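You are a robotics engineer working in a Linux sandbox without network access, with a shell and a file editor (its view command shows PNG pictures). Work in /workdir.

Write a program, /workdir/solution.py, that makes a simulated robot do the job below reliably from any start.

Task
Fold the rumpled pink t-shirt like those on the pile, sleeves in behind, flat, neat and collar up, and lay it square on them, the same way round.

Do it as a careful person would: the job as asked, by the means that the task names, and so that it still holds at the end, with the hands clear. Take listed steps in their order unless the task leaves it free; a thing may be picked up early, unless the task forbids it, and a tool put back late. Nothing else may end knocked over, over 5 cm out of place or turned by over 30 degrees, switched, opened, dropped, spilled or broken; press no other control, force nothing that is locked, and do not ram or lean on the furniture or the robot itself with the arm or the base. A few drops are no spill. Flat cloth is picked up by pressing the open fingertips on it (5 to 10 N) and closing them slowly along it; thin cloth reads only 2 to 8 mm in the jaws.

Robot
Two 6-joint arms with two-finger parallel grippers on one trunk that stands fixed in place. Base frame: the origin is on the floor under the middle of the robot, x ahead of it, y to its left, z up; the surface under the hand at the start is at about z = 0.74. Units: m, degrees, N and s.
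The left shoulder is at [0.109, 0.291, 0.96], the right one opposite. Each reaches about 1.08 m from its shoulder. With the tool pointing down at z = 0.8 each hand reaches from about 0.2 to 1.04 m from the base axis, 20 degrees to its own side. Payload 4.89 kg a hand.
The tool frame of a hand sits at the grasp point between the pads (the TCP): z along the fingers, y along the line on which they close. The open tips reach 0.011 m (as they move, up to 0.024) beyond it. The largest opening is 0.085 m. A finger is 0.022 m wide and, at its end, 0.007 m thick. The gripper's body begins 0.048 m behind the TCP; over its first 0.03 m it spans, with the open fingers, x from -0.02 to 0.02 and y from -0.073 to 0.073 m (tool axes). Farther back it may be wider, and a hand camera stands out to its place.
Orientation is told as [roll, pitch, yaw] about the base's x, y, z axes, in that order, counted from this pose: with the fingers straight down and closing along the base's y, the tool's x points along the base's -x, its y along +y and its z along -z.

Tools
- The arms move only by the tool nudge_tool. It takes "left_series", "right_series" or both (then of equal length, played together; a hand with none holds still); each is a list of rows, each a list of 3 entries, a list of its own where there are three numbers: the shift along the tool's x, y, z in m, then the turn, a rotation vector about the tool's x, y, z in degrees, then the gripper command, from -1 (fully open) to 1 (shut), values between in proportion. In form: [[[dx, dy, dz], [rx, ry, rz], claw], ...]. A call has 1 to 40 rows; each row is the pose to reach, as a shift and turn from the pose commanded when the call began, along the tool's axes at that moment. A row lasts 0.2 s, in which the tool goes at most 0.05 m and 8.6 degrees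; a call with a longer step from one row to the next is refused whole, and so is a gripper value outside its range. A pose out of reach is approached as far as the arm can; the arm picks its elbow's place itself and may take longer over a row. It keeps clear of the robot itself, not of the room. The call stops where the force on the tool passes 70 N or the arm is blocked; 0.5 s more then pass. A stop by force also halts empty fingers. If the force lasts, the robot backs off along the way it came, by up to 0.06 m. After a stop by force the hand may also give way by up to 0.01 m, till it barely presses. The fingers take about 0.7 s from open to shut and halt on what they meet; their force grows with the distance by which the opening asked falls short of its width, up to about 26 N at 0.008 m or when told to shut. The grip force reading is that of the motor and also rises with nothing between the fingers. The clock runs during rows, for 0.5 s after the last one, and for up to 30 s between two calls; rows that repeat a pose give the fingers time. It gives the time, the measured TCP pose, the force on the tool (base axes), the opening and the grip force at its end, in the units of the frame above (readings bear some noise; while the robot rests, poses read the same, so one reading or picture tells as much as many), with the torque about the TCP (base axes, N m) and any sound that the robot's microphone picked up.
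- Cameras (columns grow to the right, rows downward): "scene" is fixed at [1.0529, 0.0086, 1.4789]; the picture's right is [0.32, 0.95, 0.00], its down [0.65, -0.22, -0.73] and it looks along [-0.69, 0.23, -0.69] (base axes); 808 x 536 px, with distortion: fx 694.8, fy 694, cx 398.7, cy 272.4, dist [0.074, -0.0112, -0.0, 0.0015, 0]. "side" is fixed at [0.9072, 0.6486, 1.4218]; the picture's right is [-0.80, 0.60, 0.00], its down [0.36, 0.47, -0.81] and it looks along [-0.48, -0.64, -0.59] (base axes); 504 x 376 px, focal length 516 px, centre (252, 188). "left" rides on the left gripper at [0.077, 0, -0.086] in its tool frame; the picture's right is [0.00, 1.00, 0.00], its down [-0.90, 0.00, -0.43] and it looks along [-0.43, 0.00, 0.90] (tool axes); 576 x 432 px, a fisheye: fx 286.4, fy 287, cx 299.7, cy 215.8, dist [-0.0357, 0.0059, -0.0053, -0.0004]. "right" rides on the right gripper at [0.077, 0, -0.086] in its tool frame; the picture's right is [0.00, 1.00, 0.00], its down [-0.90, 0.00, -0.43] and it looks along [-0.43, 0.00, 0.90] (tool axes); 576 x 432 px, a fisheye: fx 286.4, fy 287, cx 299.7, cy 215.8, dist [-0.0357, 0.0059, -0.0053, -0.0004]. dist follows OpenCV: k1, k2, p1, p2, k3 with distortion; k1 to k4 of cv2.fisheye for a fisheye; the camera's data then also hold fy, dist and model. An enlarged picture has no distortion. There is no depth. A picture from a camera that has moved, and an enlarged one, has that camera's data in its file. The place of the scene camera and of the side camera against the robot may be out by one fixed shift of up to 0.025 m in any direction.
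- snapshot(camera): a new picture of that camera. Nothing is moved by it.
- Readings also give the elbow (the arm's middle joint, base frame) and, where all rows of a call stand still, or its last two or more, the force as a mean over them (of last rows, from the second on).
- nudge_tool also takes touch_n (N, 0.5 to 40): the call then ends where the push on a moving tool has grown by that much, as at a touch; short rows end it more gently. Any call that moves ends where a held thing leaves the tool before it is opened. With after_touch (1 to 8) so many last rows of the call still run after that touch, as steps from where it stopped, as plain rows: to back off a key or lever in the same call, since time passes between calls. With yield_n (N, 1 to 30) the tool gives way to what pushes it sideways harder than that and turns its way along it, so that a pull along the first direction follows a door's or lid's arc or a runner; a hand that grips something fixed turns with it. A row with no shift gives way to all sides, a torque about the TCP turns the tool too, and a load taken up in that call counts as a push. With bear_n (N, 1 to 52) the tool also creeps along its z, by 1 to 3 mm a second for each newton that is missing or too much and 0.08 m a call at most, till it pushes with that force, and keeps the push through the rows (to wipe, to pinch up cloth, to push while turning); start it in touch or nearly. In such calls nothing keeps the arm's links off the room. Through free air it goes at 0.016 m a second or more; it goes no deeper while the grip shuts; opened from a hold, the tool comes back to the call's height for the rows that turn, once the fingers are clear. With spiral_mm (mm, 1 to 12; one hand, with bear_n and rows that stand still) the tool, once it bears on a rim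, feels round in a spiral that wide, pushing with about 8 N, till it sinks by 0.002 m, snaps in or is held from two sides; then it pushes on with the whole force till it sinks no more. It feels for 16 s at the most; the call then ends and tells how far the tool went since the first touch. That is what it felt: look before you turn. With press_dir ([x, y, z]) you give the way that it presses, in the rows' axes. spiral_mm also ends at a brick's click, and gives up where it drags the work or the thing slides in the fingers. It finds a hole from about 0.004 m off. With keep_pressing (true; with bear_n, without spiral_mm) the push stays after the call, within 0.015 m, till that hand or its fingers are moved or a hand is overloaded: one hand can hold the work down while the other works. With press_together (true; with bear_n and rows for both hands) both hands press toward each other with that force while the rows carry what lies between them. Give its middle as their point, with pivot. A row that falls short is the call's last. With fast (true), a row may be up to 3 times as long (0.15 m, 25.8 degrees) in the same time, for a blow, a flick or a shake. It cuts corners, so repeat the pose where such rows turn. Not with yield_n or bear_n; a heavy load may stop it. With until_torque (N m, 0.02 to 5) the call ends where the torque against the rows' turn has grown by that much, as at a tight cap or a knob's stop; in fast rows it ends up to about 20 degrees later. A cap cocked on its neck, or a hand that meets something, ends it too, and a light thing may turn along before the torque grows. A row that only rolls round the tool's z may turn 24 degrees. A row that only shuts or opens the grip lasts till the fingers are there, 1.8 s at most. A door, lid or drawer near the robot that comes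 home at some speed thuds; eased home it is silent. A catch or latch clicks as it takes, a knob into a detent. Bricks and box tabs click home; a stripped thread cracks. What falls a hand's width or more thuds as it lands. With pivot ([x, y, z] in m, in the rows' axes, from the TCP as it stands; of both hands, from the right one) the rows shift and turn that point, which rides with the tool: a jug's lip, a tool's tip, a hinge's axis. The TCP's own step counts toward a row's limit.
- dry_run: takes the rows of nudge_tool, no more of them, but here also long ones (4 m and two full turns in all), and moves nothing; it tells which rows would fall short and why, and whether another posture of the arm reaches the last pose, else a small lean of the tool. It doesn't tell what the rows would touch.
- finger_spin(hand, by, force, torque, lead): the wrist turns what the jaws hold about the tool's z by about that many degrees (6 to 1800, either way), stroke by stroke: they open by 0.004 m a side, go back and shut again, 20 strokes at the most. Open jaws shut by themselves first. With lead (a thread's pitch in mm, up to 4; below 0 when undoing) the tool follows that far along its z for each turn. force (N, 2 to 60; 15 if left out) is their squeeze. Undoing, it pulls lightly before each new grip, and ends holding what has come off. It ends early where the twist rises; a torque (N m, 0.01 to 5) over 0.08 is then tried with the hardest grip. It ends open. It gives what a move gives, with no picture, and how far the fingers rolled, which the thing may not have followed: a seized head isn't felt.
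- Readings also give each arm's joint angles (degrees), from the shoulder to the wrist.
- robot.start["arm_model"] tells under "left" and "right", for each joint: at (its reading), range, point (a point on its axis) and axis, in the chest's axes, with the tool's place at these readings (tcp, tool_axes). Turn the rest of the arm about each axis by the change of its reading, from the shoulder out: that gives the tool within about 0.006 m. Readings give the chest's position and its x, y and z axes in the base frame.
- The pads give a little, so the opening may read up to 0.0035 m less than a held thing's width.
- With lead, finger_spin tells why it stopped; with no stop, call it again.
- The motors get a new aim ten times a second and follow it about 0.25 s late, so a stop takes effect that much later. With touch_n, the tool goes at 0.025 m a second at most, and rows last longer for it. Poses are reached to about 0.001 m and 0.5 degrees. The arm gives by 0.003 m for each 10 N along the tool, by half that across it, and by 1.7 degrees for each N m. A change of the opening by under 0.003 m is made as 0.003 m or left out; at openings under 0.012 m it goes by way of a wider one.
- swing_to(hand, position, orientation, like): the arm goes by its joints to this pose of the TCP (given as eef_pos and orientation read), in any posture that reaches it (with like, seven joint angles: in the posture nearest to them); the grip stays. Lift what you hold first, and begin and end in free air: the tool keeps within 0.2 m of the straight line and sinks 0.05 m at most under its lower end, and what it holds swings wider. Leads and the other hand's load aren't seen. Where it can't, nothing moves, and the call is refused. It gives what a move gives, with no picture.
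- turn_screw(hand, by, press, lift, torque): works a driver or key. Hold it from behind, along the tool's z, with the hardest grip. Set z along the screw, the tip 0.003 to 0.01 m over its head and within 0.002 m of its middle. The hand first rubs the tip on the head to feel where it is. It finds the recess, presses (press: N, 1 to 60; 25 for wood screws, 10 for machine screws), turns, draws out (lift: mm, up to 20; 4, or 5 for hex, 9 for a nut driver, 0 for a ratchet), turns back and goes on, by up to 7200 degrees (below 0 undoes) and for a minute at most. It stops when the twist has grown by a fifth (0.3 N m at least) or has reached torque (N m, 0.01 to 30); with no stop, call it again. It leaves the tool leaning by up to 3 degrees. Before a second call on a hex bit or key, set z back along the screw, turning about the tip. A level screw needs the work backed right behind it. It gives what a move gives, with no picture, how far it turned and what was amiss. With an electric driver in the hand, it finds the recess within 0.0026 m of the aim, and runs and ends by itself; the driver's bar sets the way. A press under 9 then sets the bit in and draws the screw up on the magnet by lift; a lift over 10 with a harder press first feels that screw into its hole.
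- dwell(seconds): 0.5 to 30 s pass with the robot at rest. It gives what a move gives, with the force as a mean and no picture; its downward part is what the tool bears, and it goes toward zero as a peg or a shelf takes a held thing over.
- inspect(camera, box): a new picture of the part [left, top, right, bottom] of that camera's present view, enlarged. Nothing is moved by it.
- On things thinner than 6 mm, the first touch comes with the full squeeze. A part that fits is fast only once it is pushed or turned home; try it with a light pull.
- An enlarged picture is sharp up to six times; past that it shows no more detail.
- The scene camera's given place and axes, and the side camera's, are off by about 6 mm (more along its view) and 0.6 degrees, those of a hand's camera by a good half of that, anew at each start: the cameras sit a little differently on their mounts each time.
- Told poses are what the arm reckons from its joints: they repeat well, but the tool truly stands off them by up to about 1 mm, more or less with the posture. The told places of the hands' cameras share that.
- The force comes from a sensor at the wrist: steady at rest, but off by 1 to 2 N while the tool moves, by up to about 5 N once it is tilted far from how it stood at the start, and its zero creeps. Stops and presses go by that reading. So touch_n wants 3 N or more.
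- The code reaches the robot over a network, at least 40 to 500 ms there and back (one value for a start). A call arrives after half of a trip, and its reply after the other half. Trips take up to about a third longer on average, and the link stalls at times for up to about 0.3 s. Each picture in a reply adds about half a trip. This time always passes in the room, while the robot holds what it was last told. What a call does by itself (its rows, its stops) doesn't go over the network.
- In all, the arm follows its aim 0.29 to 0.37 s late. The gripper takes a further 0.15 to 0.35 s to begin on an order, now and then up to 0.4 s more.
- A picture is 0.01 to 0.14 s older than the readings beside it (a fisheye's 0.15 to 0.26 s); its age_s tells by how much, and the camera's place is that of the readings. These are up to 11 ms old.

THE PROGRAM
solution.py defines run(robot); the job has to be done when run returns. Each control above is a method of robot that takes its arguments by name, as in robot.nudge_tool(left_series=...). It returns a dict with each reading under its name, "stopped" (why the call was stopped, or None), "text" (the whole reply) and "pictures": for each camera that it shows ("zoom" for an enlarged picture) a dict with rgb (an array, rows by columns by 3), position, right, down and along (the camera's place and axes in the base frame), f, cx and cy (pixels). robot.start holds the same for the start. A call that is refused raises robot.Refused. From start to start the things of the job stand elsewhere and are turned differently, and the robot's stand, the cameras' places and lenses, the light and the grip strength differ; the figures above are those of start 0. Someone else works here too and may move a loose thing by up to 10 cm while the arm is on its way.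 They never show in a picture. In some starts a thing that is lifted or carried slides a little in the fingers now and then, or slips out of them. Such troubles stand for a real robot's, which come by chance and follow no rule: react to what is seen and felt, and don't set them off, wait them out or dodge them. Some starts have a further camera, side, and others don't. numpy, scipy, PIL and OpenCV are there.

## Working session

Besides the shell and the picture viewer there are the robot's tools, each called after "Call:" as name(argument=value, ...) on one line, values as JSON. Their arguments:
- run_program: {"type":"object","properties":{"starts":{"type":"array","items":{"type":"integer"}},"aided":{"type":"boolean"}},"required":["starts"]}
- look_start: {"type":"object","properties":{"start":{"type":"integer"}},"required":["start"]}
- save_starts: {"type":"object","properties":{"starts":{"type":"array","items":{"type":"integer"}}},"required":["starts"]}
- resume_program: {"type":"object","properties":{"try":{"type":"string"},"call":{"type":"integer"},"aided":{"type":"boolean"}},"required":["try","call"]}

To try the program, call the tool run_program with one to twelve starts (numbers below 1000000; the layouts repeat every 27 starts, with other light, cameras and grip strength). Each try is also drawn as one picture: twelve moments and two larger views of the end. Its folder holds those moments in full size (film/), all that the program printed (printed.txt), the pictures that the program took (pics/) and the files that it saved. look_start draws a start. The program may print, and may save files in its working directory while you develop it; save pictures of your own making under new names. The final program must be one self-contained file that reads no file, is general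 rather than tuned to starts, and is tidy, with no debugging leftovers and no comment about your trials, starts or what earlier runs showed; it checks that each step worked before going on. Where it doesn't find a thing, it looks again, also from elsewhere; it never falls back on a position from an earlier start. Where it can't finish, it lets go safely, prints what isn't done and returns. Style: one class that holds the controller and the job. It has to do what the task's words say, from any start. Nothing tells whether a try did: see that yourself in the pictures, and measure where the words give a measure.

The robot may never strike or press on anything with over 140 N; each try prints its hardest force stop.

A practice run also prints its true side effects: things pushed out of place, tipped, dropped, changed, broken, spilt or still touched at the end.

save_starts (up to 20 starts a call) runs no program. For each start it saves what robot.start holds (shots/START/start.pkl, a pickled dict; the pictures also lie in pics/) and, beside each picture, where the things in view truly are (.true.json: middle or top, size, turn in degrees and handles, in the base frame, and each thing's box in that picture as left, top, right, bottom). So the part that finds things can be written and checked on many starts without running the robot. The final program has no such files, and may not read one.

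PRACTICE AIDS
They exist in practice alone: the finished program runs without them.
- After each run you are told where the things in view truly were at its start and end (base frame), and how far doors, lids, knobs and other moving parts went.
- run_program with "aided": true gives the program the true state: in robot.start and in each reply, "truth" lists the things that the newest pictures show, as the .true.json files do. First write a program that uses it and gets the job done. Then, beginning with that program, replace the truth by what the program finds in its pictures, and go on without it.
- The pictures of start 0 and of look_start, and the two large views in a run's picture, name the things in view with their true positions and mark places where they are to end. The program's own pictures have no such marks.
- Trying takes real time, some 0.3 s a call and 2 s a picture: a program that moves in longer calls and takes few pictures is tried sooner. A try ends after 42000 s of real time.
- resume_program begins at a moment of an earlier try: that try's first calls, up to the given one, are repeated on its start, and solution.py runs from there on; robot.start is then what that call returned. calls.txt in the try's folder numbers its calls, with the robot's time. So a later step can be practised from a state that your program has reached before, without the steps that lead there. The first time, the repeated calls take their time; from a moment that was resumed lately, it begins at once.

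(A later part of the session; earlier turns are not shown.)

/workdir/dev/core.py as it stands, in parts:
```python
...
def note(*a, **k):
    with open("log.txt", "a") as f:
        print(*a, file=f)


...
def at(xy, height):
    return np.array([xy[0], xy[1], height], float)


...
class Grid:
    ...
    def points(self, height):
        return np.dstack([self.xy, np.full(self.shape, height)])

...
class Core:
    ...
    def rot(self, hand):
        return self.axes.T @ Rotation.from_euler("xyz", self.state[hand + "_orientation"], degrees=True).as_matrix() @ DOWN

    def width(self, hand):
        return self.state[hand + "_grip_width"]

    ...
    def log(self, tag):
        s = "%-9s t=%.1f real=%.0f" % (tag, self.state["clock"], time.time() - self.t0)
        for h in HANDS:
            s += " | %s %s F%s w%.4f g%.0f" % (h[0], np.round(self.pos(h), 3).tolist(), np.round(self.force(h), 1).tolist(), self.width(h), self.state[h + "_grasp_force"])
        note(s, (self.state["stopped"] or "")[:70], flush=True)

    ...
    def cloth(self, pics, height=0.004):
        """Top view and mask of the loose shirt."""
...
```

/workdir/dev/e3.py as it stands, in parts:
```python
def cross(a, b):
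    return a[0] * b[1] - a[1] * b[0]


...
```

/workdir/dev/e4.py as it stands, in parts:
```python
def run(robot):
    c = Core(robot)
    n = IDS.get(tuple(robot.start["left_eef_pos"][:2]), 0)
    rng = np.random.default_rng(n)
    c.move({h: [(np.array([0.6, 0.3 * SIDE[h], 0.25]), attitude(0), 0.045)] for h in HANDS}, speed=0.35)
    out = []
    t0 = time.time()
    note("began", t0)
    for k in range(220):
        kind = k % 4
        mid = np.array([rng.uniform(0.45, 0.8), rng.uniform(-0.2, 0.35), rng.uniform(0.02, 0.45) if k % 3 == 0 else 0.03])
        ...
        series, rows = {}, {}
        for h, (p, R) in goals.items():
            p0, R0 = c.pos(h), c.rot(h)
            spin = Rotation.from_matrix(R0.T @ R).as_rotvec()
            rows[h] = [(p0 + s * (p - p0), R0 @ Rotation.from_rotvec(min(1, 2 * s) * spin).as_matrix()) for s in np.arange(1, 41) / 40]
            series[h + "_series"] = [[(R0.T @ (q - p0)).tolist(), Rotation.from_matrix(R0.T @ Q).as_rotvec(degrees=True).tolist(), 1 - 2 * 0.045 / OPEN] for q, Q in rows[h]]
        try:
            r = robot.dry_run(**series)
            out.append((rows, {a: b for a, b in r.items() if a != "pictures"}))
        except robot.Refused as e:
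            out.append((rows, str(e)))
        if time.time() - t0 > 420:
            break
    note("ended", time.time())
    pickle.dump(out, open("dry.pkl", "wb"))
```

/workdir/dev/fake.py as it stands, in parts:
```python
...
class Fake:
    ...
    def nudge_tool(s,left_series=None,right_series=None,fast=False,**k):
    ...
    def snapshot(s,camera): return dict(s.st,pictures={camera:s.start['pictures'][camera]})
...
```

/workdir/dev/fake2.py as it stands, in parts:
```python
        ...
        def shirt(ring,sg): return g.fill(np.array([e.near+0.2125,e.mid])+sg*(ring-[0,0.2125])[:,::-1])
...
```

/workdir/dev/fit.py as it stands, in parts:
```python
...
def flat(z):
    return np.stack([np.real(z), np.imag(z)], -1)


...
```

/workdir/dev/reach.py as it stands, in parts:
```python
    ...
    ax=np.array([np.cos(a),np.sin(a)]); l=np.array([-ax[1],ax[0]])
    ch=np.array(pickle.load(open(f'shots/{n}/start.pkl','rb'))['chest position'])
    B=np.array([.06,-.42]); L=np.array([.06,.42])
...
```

```bash
mkdir -p /workdir/dev/m; cd /workdir/dev/m; cat > a.py <<'E'
"""Spreads a rumpled t-shirt, folds it and lays it on the pile of folded ones.

The shirt is strung out from hand to hand until it is held by two corners, then lifted by its shoulders and
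by its hem until it lies flat, face down, with its collar toward the robot. Both sides are folded in, the hem
is folded up to the collar, and the packet is turned over onto the pile with both hands.

Work is done in the table's frame: u runs away from the robot, v to the left, both from the near right corner.
Points and directions on the table are complex numbers u + iv. The pose of a hand is a row of seven numbers:
u and v of the middle of its fingertips, their height over the table, yaw, pitch, roll and the opening.
"""
from itertools import product
from types import SimpleNamespace

import cv2
import numpy as np
from scipy import linalg, ndimage
from scipy.spatial.transform import Rotation

LEFT, RIGHT = BOTH = (0, 1)
NAMES = ("left", "right")
SIDE = (1, -1)
DOWN = np.diag([-1.0, 1.0, -1.0])
CAMERA = np.array([0.077, 0.0, -0.086])
OPEN = 0.085
TIME_LIMIT = 600.0

# How far each number of a pose may give way to keep the arms in reach and clear of things.
FREE = np.array([0.05, 0.05, 0.05, 40, 25, 25])
AIMED = np.array([0.02, 0.02, 0.01, 5, 3, 5])
HELD = np.array([0.002, 0.002, 0.001, 25, 20, 20])
PINCH = np.array([0.0003, 0.0003, 0.0001, 18, 20, 5])
FIXED = np.array([0.0001, 0.0001, 0.00005, 0.1, 0.1, 0.1])

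# Half of the shirt's pattern: across from its middle (real), up from its hem (imaginary).
HEM, ARMPIT, CUFF, TIP = 0.152 + 0j, 0.152 + 0.252j, 0.196 + 0.236j, 0.243 + 0.314j
SHOULDER, COLLAR, NECK = 0.145 + 0.380j, 0.054 + 0.428j, 0.415j
MIDDLE, PRINT = 0.22j, 0.25j
FOLDED_WIDTH, FOLDED_LENGTH = 0.186, 0.226


def along(angle):
    return np.exp(1j * np.radians(angle))


def bearing(z):
    return np.degrees(np.angle(z))


def unit(z):
    return z / max(abs(z), 1e-9)


def dot(a, b):
    return np.real(a * np.conj(b))


def wrap(angle, period=360.0):
    return (angle + period / 2) % period - period / 2


def plane(p):
    return p[..., 0] + 1j * p[..., 1]


def raised(z, height):
    return np.stack(np.broadcast_arrays(np.real(z), np.imag(z), height), -1)


def mirrored(z, side):
    return side * np.real(z) + 1j * np.imag(z)


def extreme(points, direction):
    return points[np.argmax(dot(points, direction))]


def resample(ring, count):
    ring = np.r_[ring, ring[:1]]
    run = np.r_[0, np.cumsum(abs(np.diff(ring)))]
    return np.interp(np.linspace(0, run[-1], count, endpoint=False), run, ring)


# ---- The arms

def tip_length(opening):
    """How far the fingertips stand out beyond the TCP."""
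    return 0.011 + 0.057 * (np.sqrt(1 - (opening / 0.114 - 0.1045) ** 2) - 0.766)


def tool_pose(q):
    """TCP position and tool axes of poses."""
    angles = q[..., [3, 5, 4]].reshape(-1, 3) * [1, 1, -1]
    axes = (Rotation.from_euler("ZXY", angles, degrees=True).as_matrix() @ DOWN).reshape(q.shape[:-1] + (3, 3))
    p = q[..., :3] - tip_length(q[..., 6:]) * axes[..., 2]
    p[..., 2] += 0.011 * abs(axes[..., 2, 0]) + (q[..., 6] / 2 + 0.007) * abs(axes[..., 2, 1])
    return p, axes


def arm_model(side, shoulder, q):
    """Balls that fill the arm at these poses (fingers first), their radii, and the room left in its joints."""
    def chain(a, b, count):
        return a[..., None, :] + np.linspace(0, 1, count)[:, None] * (b - a)[..., None, :]

    p, axes = tool_pose(q)
    x, y, z = np.moveaxis(axes, -1, 0)
    wrist = p - 0.242 * z
    out = plane(wrist - shoulder)
    heading = np.angle(out) + side * np.arcsin(0.134 / np.maximum(abs(out), 0.135))
    ahead, across = raised(np.exp(1j * heading), 0.0), raised(1j * np.exp(1j * heading), 0.0)
    link = np.cross(z, across)
    bend = np.linalg.norm(link, axis=-1)
    link /= bend[..., None] + 1e-9
    outer = wrist - 0.1 * link
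    inner = outer + 0.134 * side * across
    span = np.linalg.norm(inner - shoulder, axis=-1, keepdims=True)
    line = (inner - shoulder) / span
    part = (span ** 2 + 0.425 ** 2 - 0.392 ** 2) / (2 * span)
    elbow = shoulder + part * line + np.sqrt(np.maximum(0.425 ** 2 - part ** 2, 1e-4)) * np.cross(line, across)
    twist = np.degrees(heading) - q[..., 3]
    twist += wrap(np.degrees(np.arctan2((y * link).sum(-1), -(x * link).sum(-1))) - twist)
    half, inward = q[..., 6:] / 2, -side * across
    tips, knuckles = p + (tip_length(2 * half) - 0.012) * z, p - 0.058 * z
    parts = [(tips - half * y, tips + half * y, 2, 0.012),
             (p - 0.015 * z - (half + 0.012) * y, p - 0.015 * z + (half + 0.012) * y, 2, 0.016),
             (knuckles - (0.04 + half / 4) * y, knuckles + (0.04 + half / 4) * y, 2, 0.022),
             (p + 0.079 * x - 0.098 * z, p + 0.045 * x - 0.115 * z, 2, 0.024),
             (p - 0.09 * z, wrist - 0.04 * z, 6, 0.042),
             (wrist - 0.05 * link, outer - 0.04 * link, 3, 0.042),
             (outer - 0.045 * inward, inner - 0.03 * inward, 4, 0.042),
             (0.87 * inner + 0.13 * elbow, 0.13 * inner + 0.87 * elbow, 7, 0.043),
             (elbow - 0.02 * inward, elbow + 0.16 * inward, 3, 0.062),
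             (shoulder + 0.138 * inward, 0.15 * shoulder + 0.85 * elbow + 0.138 * inward, 6, 0.056)]
    balls = np.concatenate([chain(a, b, count) for a, b, count, _ in parts], -2)
    radii = np.concatenate([np.full(count, radius) for _, _, count, radius in parts])
    joints = [0.812 - span[..., 0], span[..., 0] - 0.16, ((inner - shoulder) * ahead).sum(-1) - 0.04,
              0.002 * (170 - abs(twist)), 0.1 * (bend - 0.35)]
    return balls, radii, joints


def least(gaps):
    """A smooth minimum over the last axis."""
    low = gaps.min(-1)
    return low - 0.002 * np.log(np.exp(np.maximum((low[..., None] - gaps) / 0.002, -20)).sum(-1))


def gap_between(a, a_radii, b, b_radii):
    squares = (a * a).sum(-1)[..., None] + (b * b).sum(-1)[..., None, :] - 2 * a @ np.swapaxes(b, -1, -2)
    return least((np.sqrt(np.maximum(squares, 1e-9)) - b_radii).min(-1) - a_radii)


def gap_to_box(balls, radii, low, high, height):
    beyond = np.maximum(raised(low, -1.0) - balls, balls - raised(high, height))
    return least(np.linalg.norm(np.maximum(beyond, 0), axis=-1) + np.minimum(beyond.max(-1), 0) - radii)


# ---- Pictures

def make_grid(low, high, cell):
    u, v = np.mgrid[low.real:high.real:cell, low.imag:high.imag:cell]
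    return SimpleNamespace(low=low, cell=cell, at=u + 1j * v)


def fill(grid, polygon):
    z = (polygon - grid.low) * 16 / grid.cell
    mask = np.zeros(grid.at.shape, "u1")
    return cv2.fillPoly(mask, [np.round(np.c_[z.imag, z.real]).astype("i4")], 1, shift=4) > 0


def lookup(grid, field, z):
    i = np.clip(((z.real - grid.low.real) / grid.cell + 0.5).astype("i4"), 0, field.shape[0] - 1)
    j = np.clip(((z.imag - grid.low.imag) / grid.cell + 0.5).astype("i4"), 0, field.shape[1] - 1)
    return field[i, j]


def outline(grid, mask):
    ring = max(cv2.findContours(mask.astype("u1"), cv2.RETR_EXTERNAL, cv2.CHAIN_APPROX_NONE)[0], key=len)
    return grid.at[ring[:, 0, 1], ring[:, 0, 0]]


def hull(points):
    return plane(cv2.convexHull(np.c_[points.real, points.imag].astype("f4"))[:, 0].astype(float))


def outside(grid, mask):
    return (ndimage.distance_transform_edt(~mask) * grid.cell).astype("f4")


def morph(mask, operation, radius):
    disc = cv2.getStructuringElement(cv2.MORPH_ELLIPSE, (2 * radius + 1, 2 * radius + 1))
    return cv2.morphologyEx(mask.astype("u1"), operation, disc) > 0


def opened(mask, radius):
    return morph(mask, cv2.MORPH_OPEN, radius)


def grown(mask, radius):
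    return morph(mask, cv2.MORPH_DILATE, radius)


def shrunk(mask, radius):
    return morph(mask, cv2.MORPH_ERODE, radius)


def solid(mask, radius):
    return ndimage.binary_fill_holes(opened(morph(mask, cv2.MORPH_CLOSE, radius), radius))


def blobs(mask, smallest):
    """The connected parts of a mask, largest first."""
    labels, _ = ndimage.label(mask)
    sizes = np.bincount(labels.ravel())[1:]
    return [labels == i + 1 for i in np.argsort(-sizes) if sizes[i] >= smallest]


def best_shift(fixed, moved, most):
    """The shift, in cells, that lays one picture best on another."""
    score = cv2.matchTemplate(np.pad(fixed.astype("f4"), most), moved.astype("f4"), cv2.TM_CCORR)
    shifts = plane(np.moveaxis(np.indices(score.shape), 0, -1) - most)
    return shifts.flat[np.argmax(score - 2 * abs(shifts))]


def top_view(pic, points, height):
    """What the fisheye picture shows at these points of a level plane; black where it shows nothing."""
    ray = raised(points, height) - pic["position"]
    off = ray @ pic["right"] + 1j * (ray @ pic["down"])
    angle = np.arctan2(abs(off), ray @ pic["along"])
    off *= angle * np.polyval([*pic["dist"][::-1], 1.0], angle ** 2) / np.maximum(abs(off), 1e-9)
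    cols = np.where(angle < 1.0, pic["cx"] + pic["f"] * off.real, -9.0)
    rows = pic["cy"] + pic["fy"] * off.imag
    return cv2.remap(pic["rgb"], cols.astype("f4"), rows.astype("f4"), cv2.INTER_LINEAR)


def colours(pic, points, height):
    """Masks of the table's blue, the shirts' pink and their print's white."""
    r, g, b = np.moveaxis(cv2.GaussianBlur(top_view(pic, points, height).astype("f4"), (0, 0), 0.7), -1, 0)
    blue = (b - r > 0.05 * b + 2) & (g > r) & (b > 60) & (r > 0.35 * b)
    vivid = (r - g > 0.22 * r) | ((r > 200) & (r - g > 12) & (b > g - 8))
    pink = vivid & (r > 70) & (g > 0.3 * r) & (b > 0.86 * g) & (r > b)
    white = (np.minimum(np.minimum(r, g), b) > 185) & (b > g - 22) & ~blue & ~pink
    return np.array([blue, pink, white])


def rim_at(view, point):
    """The point of the shirt's outline nearest to a point, and the outward direction there."""
    edge = view.ring[np.argmin(abs(view.ring - point))]
    return edge, unit(edge - view.cloth[abs(view.cloth - edge) < 0.025].mean())


def corner_at(view, point, outward):
    """The corner of the shirt's outline near a point."""
    edge, _ = rim_at(view, point)
    return rim_at(view, extreme(view.ring[abs(view.ring - edge) < 0.035], outward))


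# ---- The shirt's pattern
# A lay tells how the pattern lies on the table: u, v, turn, then a normal's angle and an offset for each fold.

def whole(*half):
    return np.r_[half, mirrored(np.array(half), -1)[::-1]]


def make_pattern():
    grid = make_grid(-0.6 - 0.4j, 0.6 + 0.8j, 0.003)
    off_cloth = outside(grid, fill(grid, whole(HEM, ARMPIT, CUFF, TIP, SHOULDER, COLLAR, NECK)))
    from_armhole = abs(mirrored(grid.at, np.sign(grid.at.real)) - (ARMPIT + SHOULDER) / 2)
    body = resample(whole(HEM, ARMPIT, SHOULDER, COLLAR, NECK), 70)
    sleeves = whole(*resample(np.array([ARMPIT, CUFF, TIP, SHOULDER]), 14)[1:-4])
    weights = np.r_[np.ones(len(body)), np.full(len(sleeves), 0.35)]
    return SimpleNamespace(grid=grid, off_cloth=off_cloth, rim=np.r_[body, sleeves],
                           weights=(weights / weights.sum()).astype("f4"),
                           off_reach=np.minimum(off_cloth, 0.008 + np.maximum(from_armhole - 0.125, 0)).astype("f4"))


PATTERN = make_pattern()


def creases(lays):
    return [(np.exp(1j * lays[:, k:k + 1]).astype("c8"), lays[:, k + 1:k + 2].astype("f4"))
            for k in range(3, lays.shape[1], 2)]


def laid(lays, points):
    """Where points of the pattern lie on the table."""
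    z = (np.asarray(points) - MIDDLE).astype("c8")[None]
    for normal, offset in creases(lays):
        z = z - 2 * normal * np.maximum(dot(z, normal) - offset, 0)
    return z * np.exp(1j * lays[:, 2:3]).astype("c8") + plane(lays).astype("c8")[:, None]


def layers(lays, points):
    """The points of the pattern at points of the table, layer by layer, each with how far it is beyond a fold."""
    z = (points.astype("c8") - plane(lays).astype("c8")[:, None]) * np.exp(-1j * lays[:, 2:3]).astype("c8")
    found = [(z, np.float32(0))]
    for normal, offset in creases(lays)[::-1]:
        unfolded = []
        for z, beyond in found:
            over = dot(z, normal) - offset
            unfolded += [(z, np.maximum(beyond, over)), (z - 2 * normal * over, np.maximum(beyond, over))]
        found = unfolded
    return [(z + np.complex64(MIDDLE), beyond) for z, beyond in found]


def fit_pattern(view, folds):
    """The misfit and the lay with so many folds that explains the shirt's outline best."""
    def misfit(lays):
        over = np.minimum(lookup(view.grid, off_shirt, laid(lays, PATTERN.rim)), 0.05)
        bare = [np.maximum(lookup(PATTERN.grid, PATTERN.off_reach, z), beyond) for z, beyond in layers(lays, rim)]
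        return np.sqrt(over ** 2 @ PATTERN.weights + 2 * (np.minimum(np.min(bare, 0), 0.05) ** 2).mean(1))

    off_shirt, rim = outside(view.grid, view.mask), resample(view.ring, 90)
    rng = np.random.default_rng(folds)
    lays = rng.random(((600, 6000, 14000)[folds], 3 + 2 * folds)) * ([0, 0, 2 * np.pi] + [2 * np.pi, 0.2] * folds)
    z = laid(lays, PATTERN.rim)
    for axis, part in enumerate((np.real, np.imag)):
        lays[:, axis] = (part(rim).max() + part(rim).min() - part(z).max(1) - part(z).min(1)) / 2
    cost = misfit(lays)
    scale = np.array([0.01, 0.01, 0.07] + [0.1, 0.012] * folds)
    for count, rounds, tries, step in ((288, 8, 10, 1.3), (48, 10, 24, 0.7), (12, 14, 40, 0.3)):
        best = np.argsort(cost)[:count]
        lays, cost = lays[best], cost[best]
        for _ in range(rounds):
            nudge = rng.normal(size=(count, tries, len(scale))) * rng.uniform(0.1, 1, (count, tries, 1))
            near = np.concatenate([lays[:, None], lays[:, None] + step * scale * nudge], 1)
            costs = misfit(near.reshape(-1, len(scale))).reshape(count, -1)
            lays, cost = near[np.arange(count), costs.argmin(1)], costs.min(1)
    return cost.min(), lays[[cost.argmin()]]


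def find_handle(view, lay, side, start, end, ideal):
    """The best place to take one half of the shirt along an edge of its pattern."""
    inward = unit(1j * (end - start))
    inward *= np.sign(dot(inward, MIDDLE - start))
    found = []
    for point in np.linspace(start, end, 16):
        spot, inner, nearer = laid(lay, mirrored(point + np.array([0, 0.01 * inward, 0.01 * inward - 0.02]), side))[0]
        edge, out = corner_at(view, spot, rim_at(view, spot)[1]) if point == HEM else rim_at(view, spot)
        foreign = 0.0
        for z, beyond in layers(lay, edge - 0.012 * out + 0.015 * np.array([0, 1, -1, 1j, -1j])):
            there = (lookup(PATTERN.grid, PATTERN.off_cloth, z) < 0.004) & (beyond < 0.004)
            foreign = max(foreign, np.max(abs(z - mirrored(point, side)) * there))
        off = abs(edge - spot) - (0.025 if point == HEM else 0.012)
        cost = abs(point.real - ideal) + 3 * max(0, off) + 3 * max(0, foreign - 0.06)
        cost += min((edge - 0.01 * out).real, (edge - 0.01 * out).imag) < 0
        found.append(SimpleNamespace(cost=cost, point=mirrored(point, side), edge=edge, out=out,
                                     inward=unit(nearer - inner)))
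    return min(found, key=lambda handle: handle.cost)


def flat_frame(view, lay):
    """Origin and across direction of the pattern of a shirt that lies open, and its worst flaw (1 is tolerable)."""
    across = np.exp(1j * lay[0, 2])
    origin = plane(lay)[0] - MIDDLE * across
    ring = (view.ring - origin) / across
    top = ring[(ring.imag > 0.34) & (abs(ring.real) < 0.12)]
    if len(top) < 20:
        return origin, across, np.inf
    profile = np.array([NECK, NECK + 0.03, COLLAR, SHOULDER, TIP])
    shifts = np.arange(-0.03, 0.03, 0.001)
    rise = top.imag - np.interp(abs(top.real - shifts[:, None]), profile.real, profile.imag)
    best = np.argmin(rise.std(1))
    neck = NECK + shifts[best] + 1j * rise[best].mean()
    hem = (extreme(ring, 1 - 1j) + extreme(ring, -1 - 1j)) / 2
    origin, across = origin + neck * across, across * unit(neck - hem) / 1j
    origin -= NECK * across
    flaws = [rise[best].std() / 0.005, abs(abs(neck - hem) - NECK.imag + 0.004) / 0.022]
    for side in SIDE:
        half = mirrored((view.ring - origin) / across, side)
        seam = half[(half.real > 0.06) & (abs(half.imag - 0.13) < 0.07)]
        sleeve = half[abs(half.imag - 0.29) < 0.07]
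        flaws += [abs(seam.real - HEM.real).max(initial=0) / 0.017, abs(extreme(half, 1 - 1j) - HEM) / 0.028,
                  abs(half - SHOULDER).min() / 0.015, (0.21 - sleeve.real.max(initial=0)) / 0.03]
    note("   flaws", np.round(flaws, 2).tolist())  #dev
    return origin, across, max(flaws)
E
cat > b.py <<'E'


class ShirtFolder:
    """Controls the robot and does the job. A step that fails raises RuntimeError."""

    def __init__(self, robot):
        self.robot, self.state = robot, robot.start
        self.origin, self.axes = np.array([0.0, 0.0, 0.74]), np.eye(3)
        self.level = np.zeros(2)
        self.opening = [OPEN, OPEN]
        self.grid = make_grid(-0.08 - 0.08j, 0.78 + 0.86j, 0.002)
        self.neighbours, self.pile, self.pile_top = [], None, 0.045
        self.near = self.mid = self.centre = self.span = 0.0
        self.bare = None

    # ---- Readings

    def local(self, point):
        return (np.asarray(point, float) - self.origin) @ self.axes

    @property
    def forward(self):
        return plane(self.axes[0])

    def shoulder(self, hand):
        return self.local(np.add(self.state["chest position"], [0.06, 0.42 * SIDE[hand], 0.0]))

    def heading(self, hand, point):
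        """The yaw at which the hand's last joint is in the middle of its range."""
        out = point - plane(self.shoulder(hand))
        return bearing(out) + SIDE[hand] * np.degrees(np.arcsin(0.134 / max(abs(out), 0.135)))

    def pose(self, hand):
        turn = Rotation.from_euler("xyz", self.state[NAMES[hand] + "_orientation"], degrees=True).as_matrix()
        yaw, roll, pitch = Rotation.from_matrix(self.axes.T @ turn).as_euler("ZXY", degrees=True)
        joints = self.state[NAMES[hand] + "_joint angles"]
        wound = bearing(self.forward) - joints[0] + joints[6]
        q = np.array([0, 0, 0, wound + wrap(yaw - wound), -pitch, roll, self.opening[hand]])
        q[:3] = self.local(self.state[NAMES[hand] + "_eef_pos"]) - tool_pose(q)[0] - [0, 0, self.level[hand]]
        return q

    def place(self, hand):
        return plane(self.pose(hand))

    def holds(self, hand):
        return self.opening[hand] == 0 and self.state[NAMES[hand] + "_grip_width"] > 0.0008

    def picture(self, hand):
        pic = self.robot.snapshot(camera=NAMES[hand])["pictures"][NAMES[hand]]
        return dict(pic, position=self.local(pic["position"]),
                    **{axis: np.asarray(pic[axis]) @ self.axes for axis in ("right", "down", "along")})

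    # ---- Moving

    def room(self, poses):
        """Everything that has to stay positive for these poses of both hands, in metres."""
        gaps, arms = [], []
        for hand in BOTH:
            balls, radii, joints = arm_model(SIDE[hand], self.shoulder(hand), poses[..., hand, :])
            body, lower = balls[..., 4:21, :], balls[..., :21, :]
            gaps += joints + [
                least(body[..., 2] - radii[4:21]) - 0.008,
                least(dot(plane(lower) - plane(self.shoulder(hand)), self.forward) - radii[:21]) - 0.07,
                gap_between(balls[..., :14, :], radii[:14], balls[..., -6:, :], radii[-6:]) - 0.035,
                gap_between(balls[..., :8, :], radii[:8], balls[..., 17:28, :], radii[17:28]) - 0.005]
            gaps += [gap_to_box(lower, radii[:21], *box) for box in self.neighbours]
            if self.pile is not None:
                corners = extreme(self.pile, -1).real + 1j * self.span, self.pile.real.max() + 1j * self.pile.imag.max()
                gaps.append(gap_to_box(body, radii[4:21], *corners, self.pile_top + 0.005))
            arms += [balls, radii]
        return np.stack(gaps + [gap_between(*arms) - 0.006], -1)

    def relax(self, wish, give, tie=0.0):
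        """The poses nearest to the wished ones that leave room, and what each costs; tie smooths a path."""
        def poses(shifts):
            q = np.repeat(wish[:, None], shifts.shape[1], 1)
            q[..., :6] += shifts.reshape(count, -1, 2, 6) * give[:, None]
            return q

        def strain(shifts):
            q = poses(shifts)
            return 6 * np.logaddexp(0, -np.concatenate([self.room(q), q[..., 2] - lowest], -1) / 0.003)

        count = len(wish)
        lowest = np.minimum(wish[:, None, :, 2], 0.08) - 0.015
        steps = np.eye(count) - np.eye(count, k=-1)
        chain = np.eye(count) + tie * steps.T @ steps
        curved = (500 * np.radians(give) ** 2 * [0, 0, 0, 0.3, 1, 1]).reshape(count, 12)
        shift = np.zeros((count, 12))
        cost = (strain(shift[:, None])[:, 0] ** 2).sum(-1)
        for _ in range(40 if cost.max() > 0.02 else 0):
            probes = strain(shift[:, None] + 0.005 * np.eye(13, 12, -1))
            slopes = (probes[:, 1:] - probes[:, :1]) / 0.005
            stiffness = np.kron(chain, np.eye(12)) + linalg.block_diag(*(slopes @ np.swapaxes(slopes, 1, 2)))
            stiffness += np.diag((curved * probes[:, 0].max(-1, keepdims=True)).ravel())
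            pull = chain @ shift + (slopes @ probes[:, 0, :, None])[..., 0]
            step = np.linalg.solve(stiffness, -pull.ravel()).reshape(count, 1, 12)
            trials = shift[:, None] + np.array([0, 0.1, 0.4, 1, 2.5])[:, None] * step
            costs = (strain(trials) ** 2).sum(-1) + (trials * np.tensordot(chain, trials, 1)).sum(-1)
            best = np.arange(count), costs.sum(0).argmin() if tie else costs.argmin(1)
            before, shift, cost = cost, trials[best], costs[best]
            if (abs(before - cost) < 0.01 + 0.003 * abs(cost)).all():
                break
        return poses(shift[:, None])[:, 0], cost

    def waypoint(self, last, at=None, height=None, yaw=None, lean=None, opening=None, pose=None, **_):
        """The pose that follows `last`; lean is the way the fingers point, as long as their angle from upright."""
        q = np.array(last if pose is None else pose, float)
        tilt = complex(q[4], q[5]) * along(q[3]) if lean is None else lean
        if at is not None:
            q[:2] = at.real, at.imag
        for k, value in ((2, height), (3, yaw), (6, opening)):
            q[k] = q[k] if value is None else value
        tilt *= along(-q[3])
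        q[4:6] = tilt.real, tilt.imag
        return q

    def resting_give(self, hand):
        return FREE if self.opening[hand] > 0 and self.pose(hand)[2] > 0.06 else FIXED

    def plan(self, ways, speed):
        """Poses of both hands, row by row, that lead through the waypoints."""
        path = [np.array([self.pose(hand) for hand in BOTH])]
        gives = [np.array([ways[hand][0].get("give", HELD) if hand in ways else self.resting_give(hand)
                           for hand in BOTH])]
        turn_rate = 20.0 if speed > 0.24 else 8.0
        for k in range(max(map(len, ways.values()))):
            start, goal, give, rows = path[-1], path[-1].copy(), gives[-1].copy(), 1
            for hand, way in ways.items():
                if k < len(way):
                    goal[hand] = self.waypoint(start[hand], **way[k])
                    give[hand] = way[k].get("give", give[hand])
                    change = goal[hand] - start[hand]
                    rows = max(rows, way[k].get("rows", 1), np.linalg.norm(change[:3]) / (0.2 * speed),
                               np.linalg.norm(change[3:6]) / turn_rate)
            rows = int(np.ceil(rows - 1e-6))
            path += list(np.linspace(start, goal, rows + 1)[1:])
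            gives += list(np.geomspace(gives[-1], give, rows + 1)[1:])
        eased, _ = self.relax(np.array(path[1:]), np.array(gives[1:]), tie=4.0)
        self.debug_plan(np.array(path[1:]), eased)  #dev
        if self.room(eased).min() < min(-0.008, self.room(path[0]).min() - 0.002):
            raise RuntimeError("the arms find no clear way")
        rows = [path[0]]
        for goal in eased:
            (p, axes), (p_next, axes_next) = tool_pose(rows[-1]), tool_pose(goal)
            turn = np.degrees(Rotation.from_matrix(np.swapaxes(axes, 1, 2) @ axes_next).magnitude().max())
            shift = np.linalg.norm(p_next - p, axis=1).max()
            parts = max(1, shift / (0.14 if speed > 0.24 else 0.047), turn / (24.0 if speed > 0.24 else 8.2))
            rows += list(np.linspace(rows[-1], goal, int(np.ceil(parts)) + 1)[1:])
        return np.array(rows[1:])

    def move(self, ways, speed=0.3, keep=(), touch=None):
        """Takes hands through their waypoints, checking that those in `keep` go on holding the shirt.

        With touch, the move ends at that force, and the result tells whether it did.
        """
        rows, setbacks = self.plan(ways, speed), 0
        options = {"touch_n": touch} if touch else {"fast": True} if speed > 0.24 else {}
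        while len(rows):
            part, series = rows[:40], {}
            for hand in BOTH:
                (p, axes), (goals, turns) = tool_pose(self.pose(hand)), tool_pose(part[:, hand])
                shifts, turns = (goals - p) @ axes, Rotation.from_matrix(axes.T @ turns).as_rotvec(degrees=True)
                claws = np.clip(1 - 2 * part[:, hand, 6] / OPEN, -1, 1)
                if hand in ways or abs(shifts).max() > 0.002 or abs(turns).max() > 1:
                    series[NAMES[hand] + "_series"] = list(map(list, zip(shifts.tolist(), turns.tolist(), claws.tolist())))
            try:
                self.state = self.robot.nudge_tool(**series, **options)
            except self.robot.Refused as refusal:
                raise RuntimeError(f"a move was refused: {refusal}") from refusal
            self.opening = part[-1, :, 6].tolist()
            self.debug_move(part)  #dev
            if not all(map(self.holds, keep)):
                raise RuntimeError("the shirt slipped out of a hand")
            if touch:
                return bool(self.state["stopped"])
            now = np.array([self.pose(hand) for hand in BOTH])
            off = np.linalg.norm((part - now)[..., :6] * [1, 1, 1, 0.002, 0.002, 0.002], axis=-1).max(1)
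            done = len(part) if off[-1] < 0.02 and not self.state["stopped"] else off.argmin()
            setbacks += done < len(part)
            if setbacks > 1 or off.min() > 0.06:
                raise RuntimeError("an arm did not get through: " + (self.state["stopped"] or "it fell short"))
            rows = rows[done:]
            if len(rows):
                rows = np.concatenate([np.linspace(now, rows[0], 3, endpoint=False)[1:], rows])
        return False

    def rise(self, hand, height=0.09):
        return dict(height=max(height, self.pose(hand)[2]), give=np.maximum(HELD, FREE * [0.1, 0.1, 0, 0, 0, 0]))

    def touch_down(self, hand, point, floor):
        """The height at which the fingertips meet what is at this point."""
        stance, _ = self.stance({hand: SimpleNamespace(at=point, out=1j * along(self.heading(hand, point)))}, 0.05, floor)
        self.move({hand: [dict(pose=stance[hand], height=floor + 0.16, give=FREE),
                          dict(height=floor + 0.03, give=PINCH)]}, 0.4)
        touched = self.move({hand: [dict(height=floor - 0.03, give=FIXED)]}, 0.02, touch=5)
        height = self.pose(hand)[2] + 0.0003 * self.state[NAMES[hand] + "_force"][2]
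        self.move({hand: [dict(height=floor + 0.06, give=PINCH), dict(height=floor + 0.2, give=FREE)]}, 0.4)
        if not touched:
            raise RuntimeError("nothing was felt under the fingertips")
        return height

    # ---- Pinching and letting go

    def stance(self, grips, opening, floor=0.0):
        """Poses of both hands for pinches, and what they cost.

        A grip has `at` (between the fingertips) and `out` (the line of closing). It may have `lean`, a liked
        `yaw`, a `twist` to be made later, and `play`, the angle by which the line of closing may give way.
        """
        choices, give = [], []
        for hand in BOTH:
            if hand not in grips:
                choices.append([(self.pose(hand), 0.0)])
                give.append(self.resting_give(hand))
                continue
            grip = SimpleNamespace(**{"lean": 0j, "twist": 0.0, "play": PINCH[3], **vars(grips[hand])})
            home = self.heading(hand, grip.at)
            liked = getattr(grip, "yaw", home - 40 * SIDE[hand])
            yaws = home + wrap(bearing(grip.out) - 90 - home, 180) + np.array([-180, 0, 180])
            choices.append([(self.waypoint(np.zeros(7), grip.at, floor, yaw, grip.lean, opening),
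                             ((yaw - liked) / 90) ** 2 + (max(0, abs(yaw + grip.twist - home) - 140) / 30) ** 2)
                            for yaw in yaws if abs(yaw - home) < 190])
            give.append(np.r_[PINCH[:3], grip.play, PINCH[4:]])
        pairs = list(product(*choices))
        poses, cost = self.relax(np.array([[a[0], b[0]] for a, b in pairs]), np.array([give] * len(pairs)))
        cost = cost + [a[1] + b[1] for a, b in pairs] + 100 * (self.room(poses).min(-1) < -0.004)
        return poses[cost.argmin()], cost.min()

    def pinch(self, grips, opening=0.045, floor=0.0, hover=0.03, steady=False, keep=()):
        """Presses the open fingertips on the cloth and closes them; steady keeps the inner finger in its place."""
        stance, cost = self.stance(grips, opening, floor)
        note("   stance", np.round(stance, 3).tolist(), round(cost, 1))  #dev
        if cost > 100:
            raise RuntimeError("the place to pinch is out of reach")
        self.move({hand: [self.rise(hand), dict(pose=stance[hand], height=floor + hover + 0.08, give=FREE / 3),
                          dict(pose=stance[hand], height=floor + hover, give=FIXED)] for hand in grips}, 0.55, keep)
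        for deeper in (0.0, 0.002):
            ways = {}
            for hand in (hand for hand in grips if not self.holds(hand)):
                line = 1j * along(stance[hand, 3])
                line *= np.sign(dot(line, grips[hand].out))
                start, low = plane(stance[hand]) - 2 * deeper * line, floor - deeper
                ways[hand] = [dict(height=floor + 0.03, give=FIXED), dict(opening=opening)] if deeper else []
                ways[hand] += [dict(at=start, height=low + 0.01, give=FIXED), dict(height=low + 0.002), dict(height=low)]
                # A slight sideways jog keeps each row to its nominal time while the fingers close.
                ways[hand] += [dict(at=start - steady * line * (1 - share) * opening / 2 + 0.0012j * line * (k % 2 == 0),
                                    opening=share * opening) for k, share in enumerate((1, 0.7, 0.35, 0, 0, 0))]
            self.move(ways, 0.3, keep)
            if all(map(self.holds, grips)):
                return
        raise RuntimeError("the fingers closed on nothing")

    def release(self, sweeps, opening=0.03):
        """Opens the hands, strokes the pinched edge flat along `sweeps` and lifts them."""
        ways = {}
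        for hand, sweep in sweeps.items():
            point, height = self.place(hand), self.pose(hand)[2]
            ways[hand] = [dict(opening=opening, give=FIXED), dict(at=point + 0.1 * sweep, give=HELD),
                          dict(at=point + sweep, height=height + 0.004, rows=2),
                          dict(at=point + 1.1 * sweep, height=height + 0.07, give=HELD * [5, 5, 1, 1, 1, 1])]
        self.move(ways, 0.35)

    # ---- Looking

    def viewpoint(self, hand, target, height, aside):
        """The pose nearest to straight above the target, within reach, from which the hand's camera sees it."""
        yaw = bearing(self.forward) / 2 - 8 * SIDE[hand]
        for back in np.arange(0.04, 0.6, 0.02):
            q = np.array([0, 0, 0, yaw, np.degrees(np.arctan2(back, height)) - 10, 0, OPEN])
            p, axes = tool_pose(q)
            q[:3] = raised(target + (1j * aside * SIDE[hand] - back) * along(yaw), height) - axes @ CAMERA - p
            if arm_model(SIDE[hand], self.shoulder(hand), q)[2][0] > 0.02:
                break
        return q

    def survey(self):
        """Finds the table, the pile and the heap, from more than one place if need be."""
        for ahead, aside, height in ((0.42, 0.04, 0.52), (0.55, 0.1, 0.58), (0.4, -0.1, 0.58), (0.45, 0.25, 0.58)):
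            self.move({hand: [self.rise(hand, 0.33), dict(at=ahead + 1j * (aside + 0.28 * SIDE[hand]), height=height,
                                                          yaw=0, lean=3, opening=OPEN, give=AIMED)]
                       for hand in BOTH}, 0.4)
            if self.read_table([self.picture(hand) for hand in BOTH]):
                return
        raise RuntimeError("the shirt and the pile were not found")

    def read_table(self, pics):
        """Sets the table's frame and the pile's outline from two pictures; tells whether both were seen."""
        grid = make_grid(0.1 - 0.9j, 1.25 + 0.95j, 0.004)
        tops = blobs(opened(np.any([colours(pic, grid.at, 0.0)[0] for pic in pics], 0), 2), 8000)
        if not tops:
            return False
        table = tops[0]
        within = fill(grid, hull(grid.at[table]))
        blue, pink, white = np.any([colours(pic, grid.at, 0.03) for pic in pics], 0)
        pink &= within & ~blue
        fabric = opened(solid(pink | (white & within & ~blue & grown(opened(pink, 2), 8)), 1), 3)
        for radius in range(8, 20):
            cores = blobs(opened(fabric, radius), 600)[:2]
            if len(cores) == 2:
                break
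        else:
            return False
        gaps = [ndimage.distance_transform_edt(~core) for core in cores]
        things = [grid.at[fabric & (gaps[i] < np.minimum(gaps[1 - i], 0.45 * radius))] for i in (0, 1)]
        boxes = [np.prod(cv2.minAreaRect(np.c_[z.real, z.imag].astype("f4"))[1]) for z in things]
        heap, pile = (things[i] for i in np.argsort([len(z) ** 2 / box for z, box in zip(things, boxes)]))
        rim = grid.at[grown(table, 1) & ~table & ~shrunk(within, 3)]
        angle = max(np.arange(0, 90, 0.5), key=lambda a: sum(
            (np.bincount(np.round((dot(rim, along(a + q)) + 2) / grid.cell).astype(int)) ** 2).sum() for q in (0, 90)))
        to_pile = bearing(pile.mean() - heap.mean())
        turn = along(to_pile - 90 + wrap(angle - to_pile, 90))
        top, heap = grid.at[table] / turn, heap.mean() / turn
        corner = complex(np.percentile(top.real[abs(top.imag - heap.imag) < 0.2], 0.1),
                         np.percentile(top.imag[abs(top.real - heap.real) < 0.2], 0.1))
        self.origin = self.origin + raised(corner * turn, 0.0)
        self.axes = Rotation.from_euler("z", np.angle(turn)).as_matrix()
        self.bare = grid.at[shrunk(table & ~pink, 16)] / turn - corner
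        self.set_pile(hull(pile / turn - corner))
        middle = pile.mean() / turn - corner
        # Other things stand behind the pile and beyond it.
        self.neighbours = [(middle + 0.14 - 0.08j, middle + 1 + 1j, 0.13), (middle - 0.25 + 0.13j, middle + 1 + 1j, 0.27)]
        note("table", np.round(self.origin, 3), round(bearing(turn), 1), "heap", np.round(heap - corner, 3), "pile", np.round(middle, 3), "span %.3f near %.3f mid %.3f" % (self.span, self.near, self.mid))  #dev
        return True

    def set_pile(self, ring):
        """Notes where the pile is and chooses the place to work beside it."""
        self.pile, self.span = ring, ring.imag.min()
        robot = plane(self.local([0, 0, 0]))
        widest = max(self.span - 0.26, self.span / 2)
        self.mid = np.clip((robot + 0.85 * self.forward).imag, min(0.26, widest), widest)
        self.near = max(0.012, (0.40 - dot(1j * self.mid - robot, self.forward)) / self.forward.real)
        self.centre = complex(self.near + 0.2, self.mid)

    def feel_table(self):
        for hand in BOTH:
            spots = self.bare[(self.bare.imag < self.span - 0.05) & (self.bare.real > self.near)]
            spots = spots[abs(spots - plane(self.shoulder(hand))) < 0.92]
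            if len(spots):
                spot = spots[np.argmin(abs(spots - self.centre - 0.15j * SIDE[hand]))]
                self.level[hand] += self.touch_down(hand, spot, 0.0)
                self.move({hand: [dict(pose=self.viewpoint(hand, self.centre, 0.55, 0.2), give=FREE)]}, 0.6)
        note("level", self.level)  #dev

    def follow_pile(self, pic):
        """Keeps up with the pile, should somebody have moved it."""
        grid = make_grid(self.pile.mean() - 0.3 - 0.3j, self.pile.mean() + 0.3 + 0.3j, 0.005)
        blue, pink, white = colours(pic, grid.at, 0.03)
        pile = fill(grid, self.pile)
        shift = grid.cell * best_shift(1.0 * (pink | white) - blue, 1.3 * pile - 0.3 * grown(pile, 4), 24)
        if abs(shift) > 0.025:
            note("   PILE MOVED", shift)  #dev
            self.set_pile(self.pile + shift)

    def see(self, pics, height=0.004):
        """The loose shirt as these pictures show it, or None."""
        grid = self.grid
        hidden = fill(grid, self.pile)
        for pic in pics:
            eye, rise = plane(pic["position"]), pic["position"][2]
            hidden |= fill(grid, eye + (self.pile - eye) * (rise - height) / (rise - 0.05)) & (grid.at.imag > self.span)
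        shown = ~grown(hidden, 5)
        seen = [colours(pic, grid.at, height) for pic in pics]
        if len(pics) == 2:
            around = grown((seen[0][1] | seen[1][1]) & shown, 12) & shown
            shift = grid.cell * best_shift(*[(1.0 * pink - blue) * around for blue, pink, _ in seen], 8)
            seen = [colours(pic, grid.at + side * shift / 2, height) for pic, side in zip(pics, SIDE)]
        blue, pink, white = np.any(seen, 0)
        white &= (grid.at.real > 0.012) & (grid.at.imag > 0.012) & ~pink
        fabric = solid((pink | white) & ~blue, 2)
        parts = blobs(opened(fabric & shown, 3), 600)[:4]
        if not parts:
            self.debug_view(pics, None)  #dev
            return None
        mask = grown(max(parts, key=lambda part: (part & pink).sum()), 3) & fabric
        view = SimpleNamespace(grid=grid, mask=mask, cloth=grid.at[mask], ring=outline(grid, mask),
                               area=mask.sum() * grid.cell ** 2, print=grid.at[opened(white & shrunk(mask, 3), 2)])
        self.debug_view(pics, view)  #dev
        return view

    def look(self):
        """Looks at the shirt from above with both hands, from other places too if it isn't there."""
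        for offset in (0, 0.15j, 0.15, -0.1 - 0.1j):
            self.move({hand: [dict(self.rise(hand), opening=OPEN),
                              dict(pose=self.viewpoint(hand, self.centre + offset, 0.55, 0.2), give=AIMED)]
                       for hand in BOTH}, 0.6)
            pics = [self.picture(hand) for hand in BOTH]
            self.follow_pile(pics[LEFT])
            view = self.see(pics)
            if view:
                return view
        raise RuntimeError("the shirt is not in sight")
E
```

```text
(no output)
```

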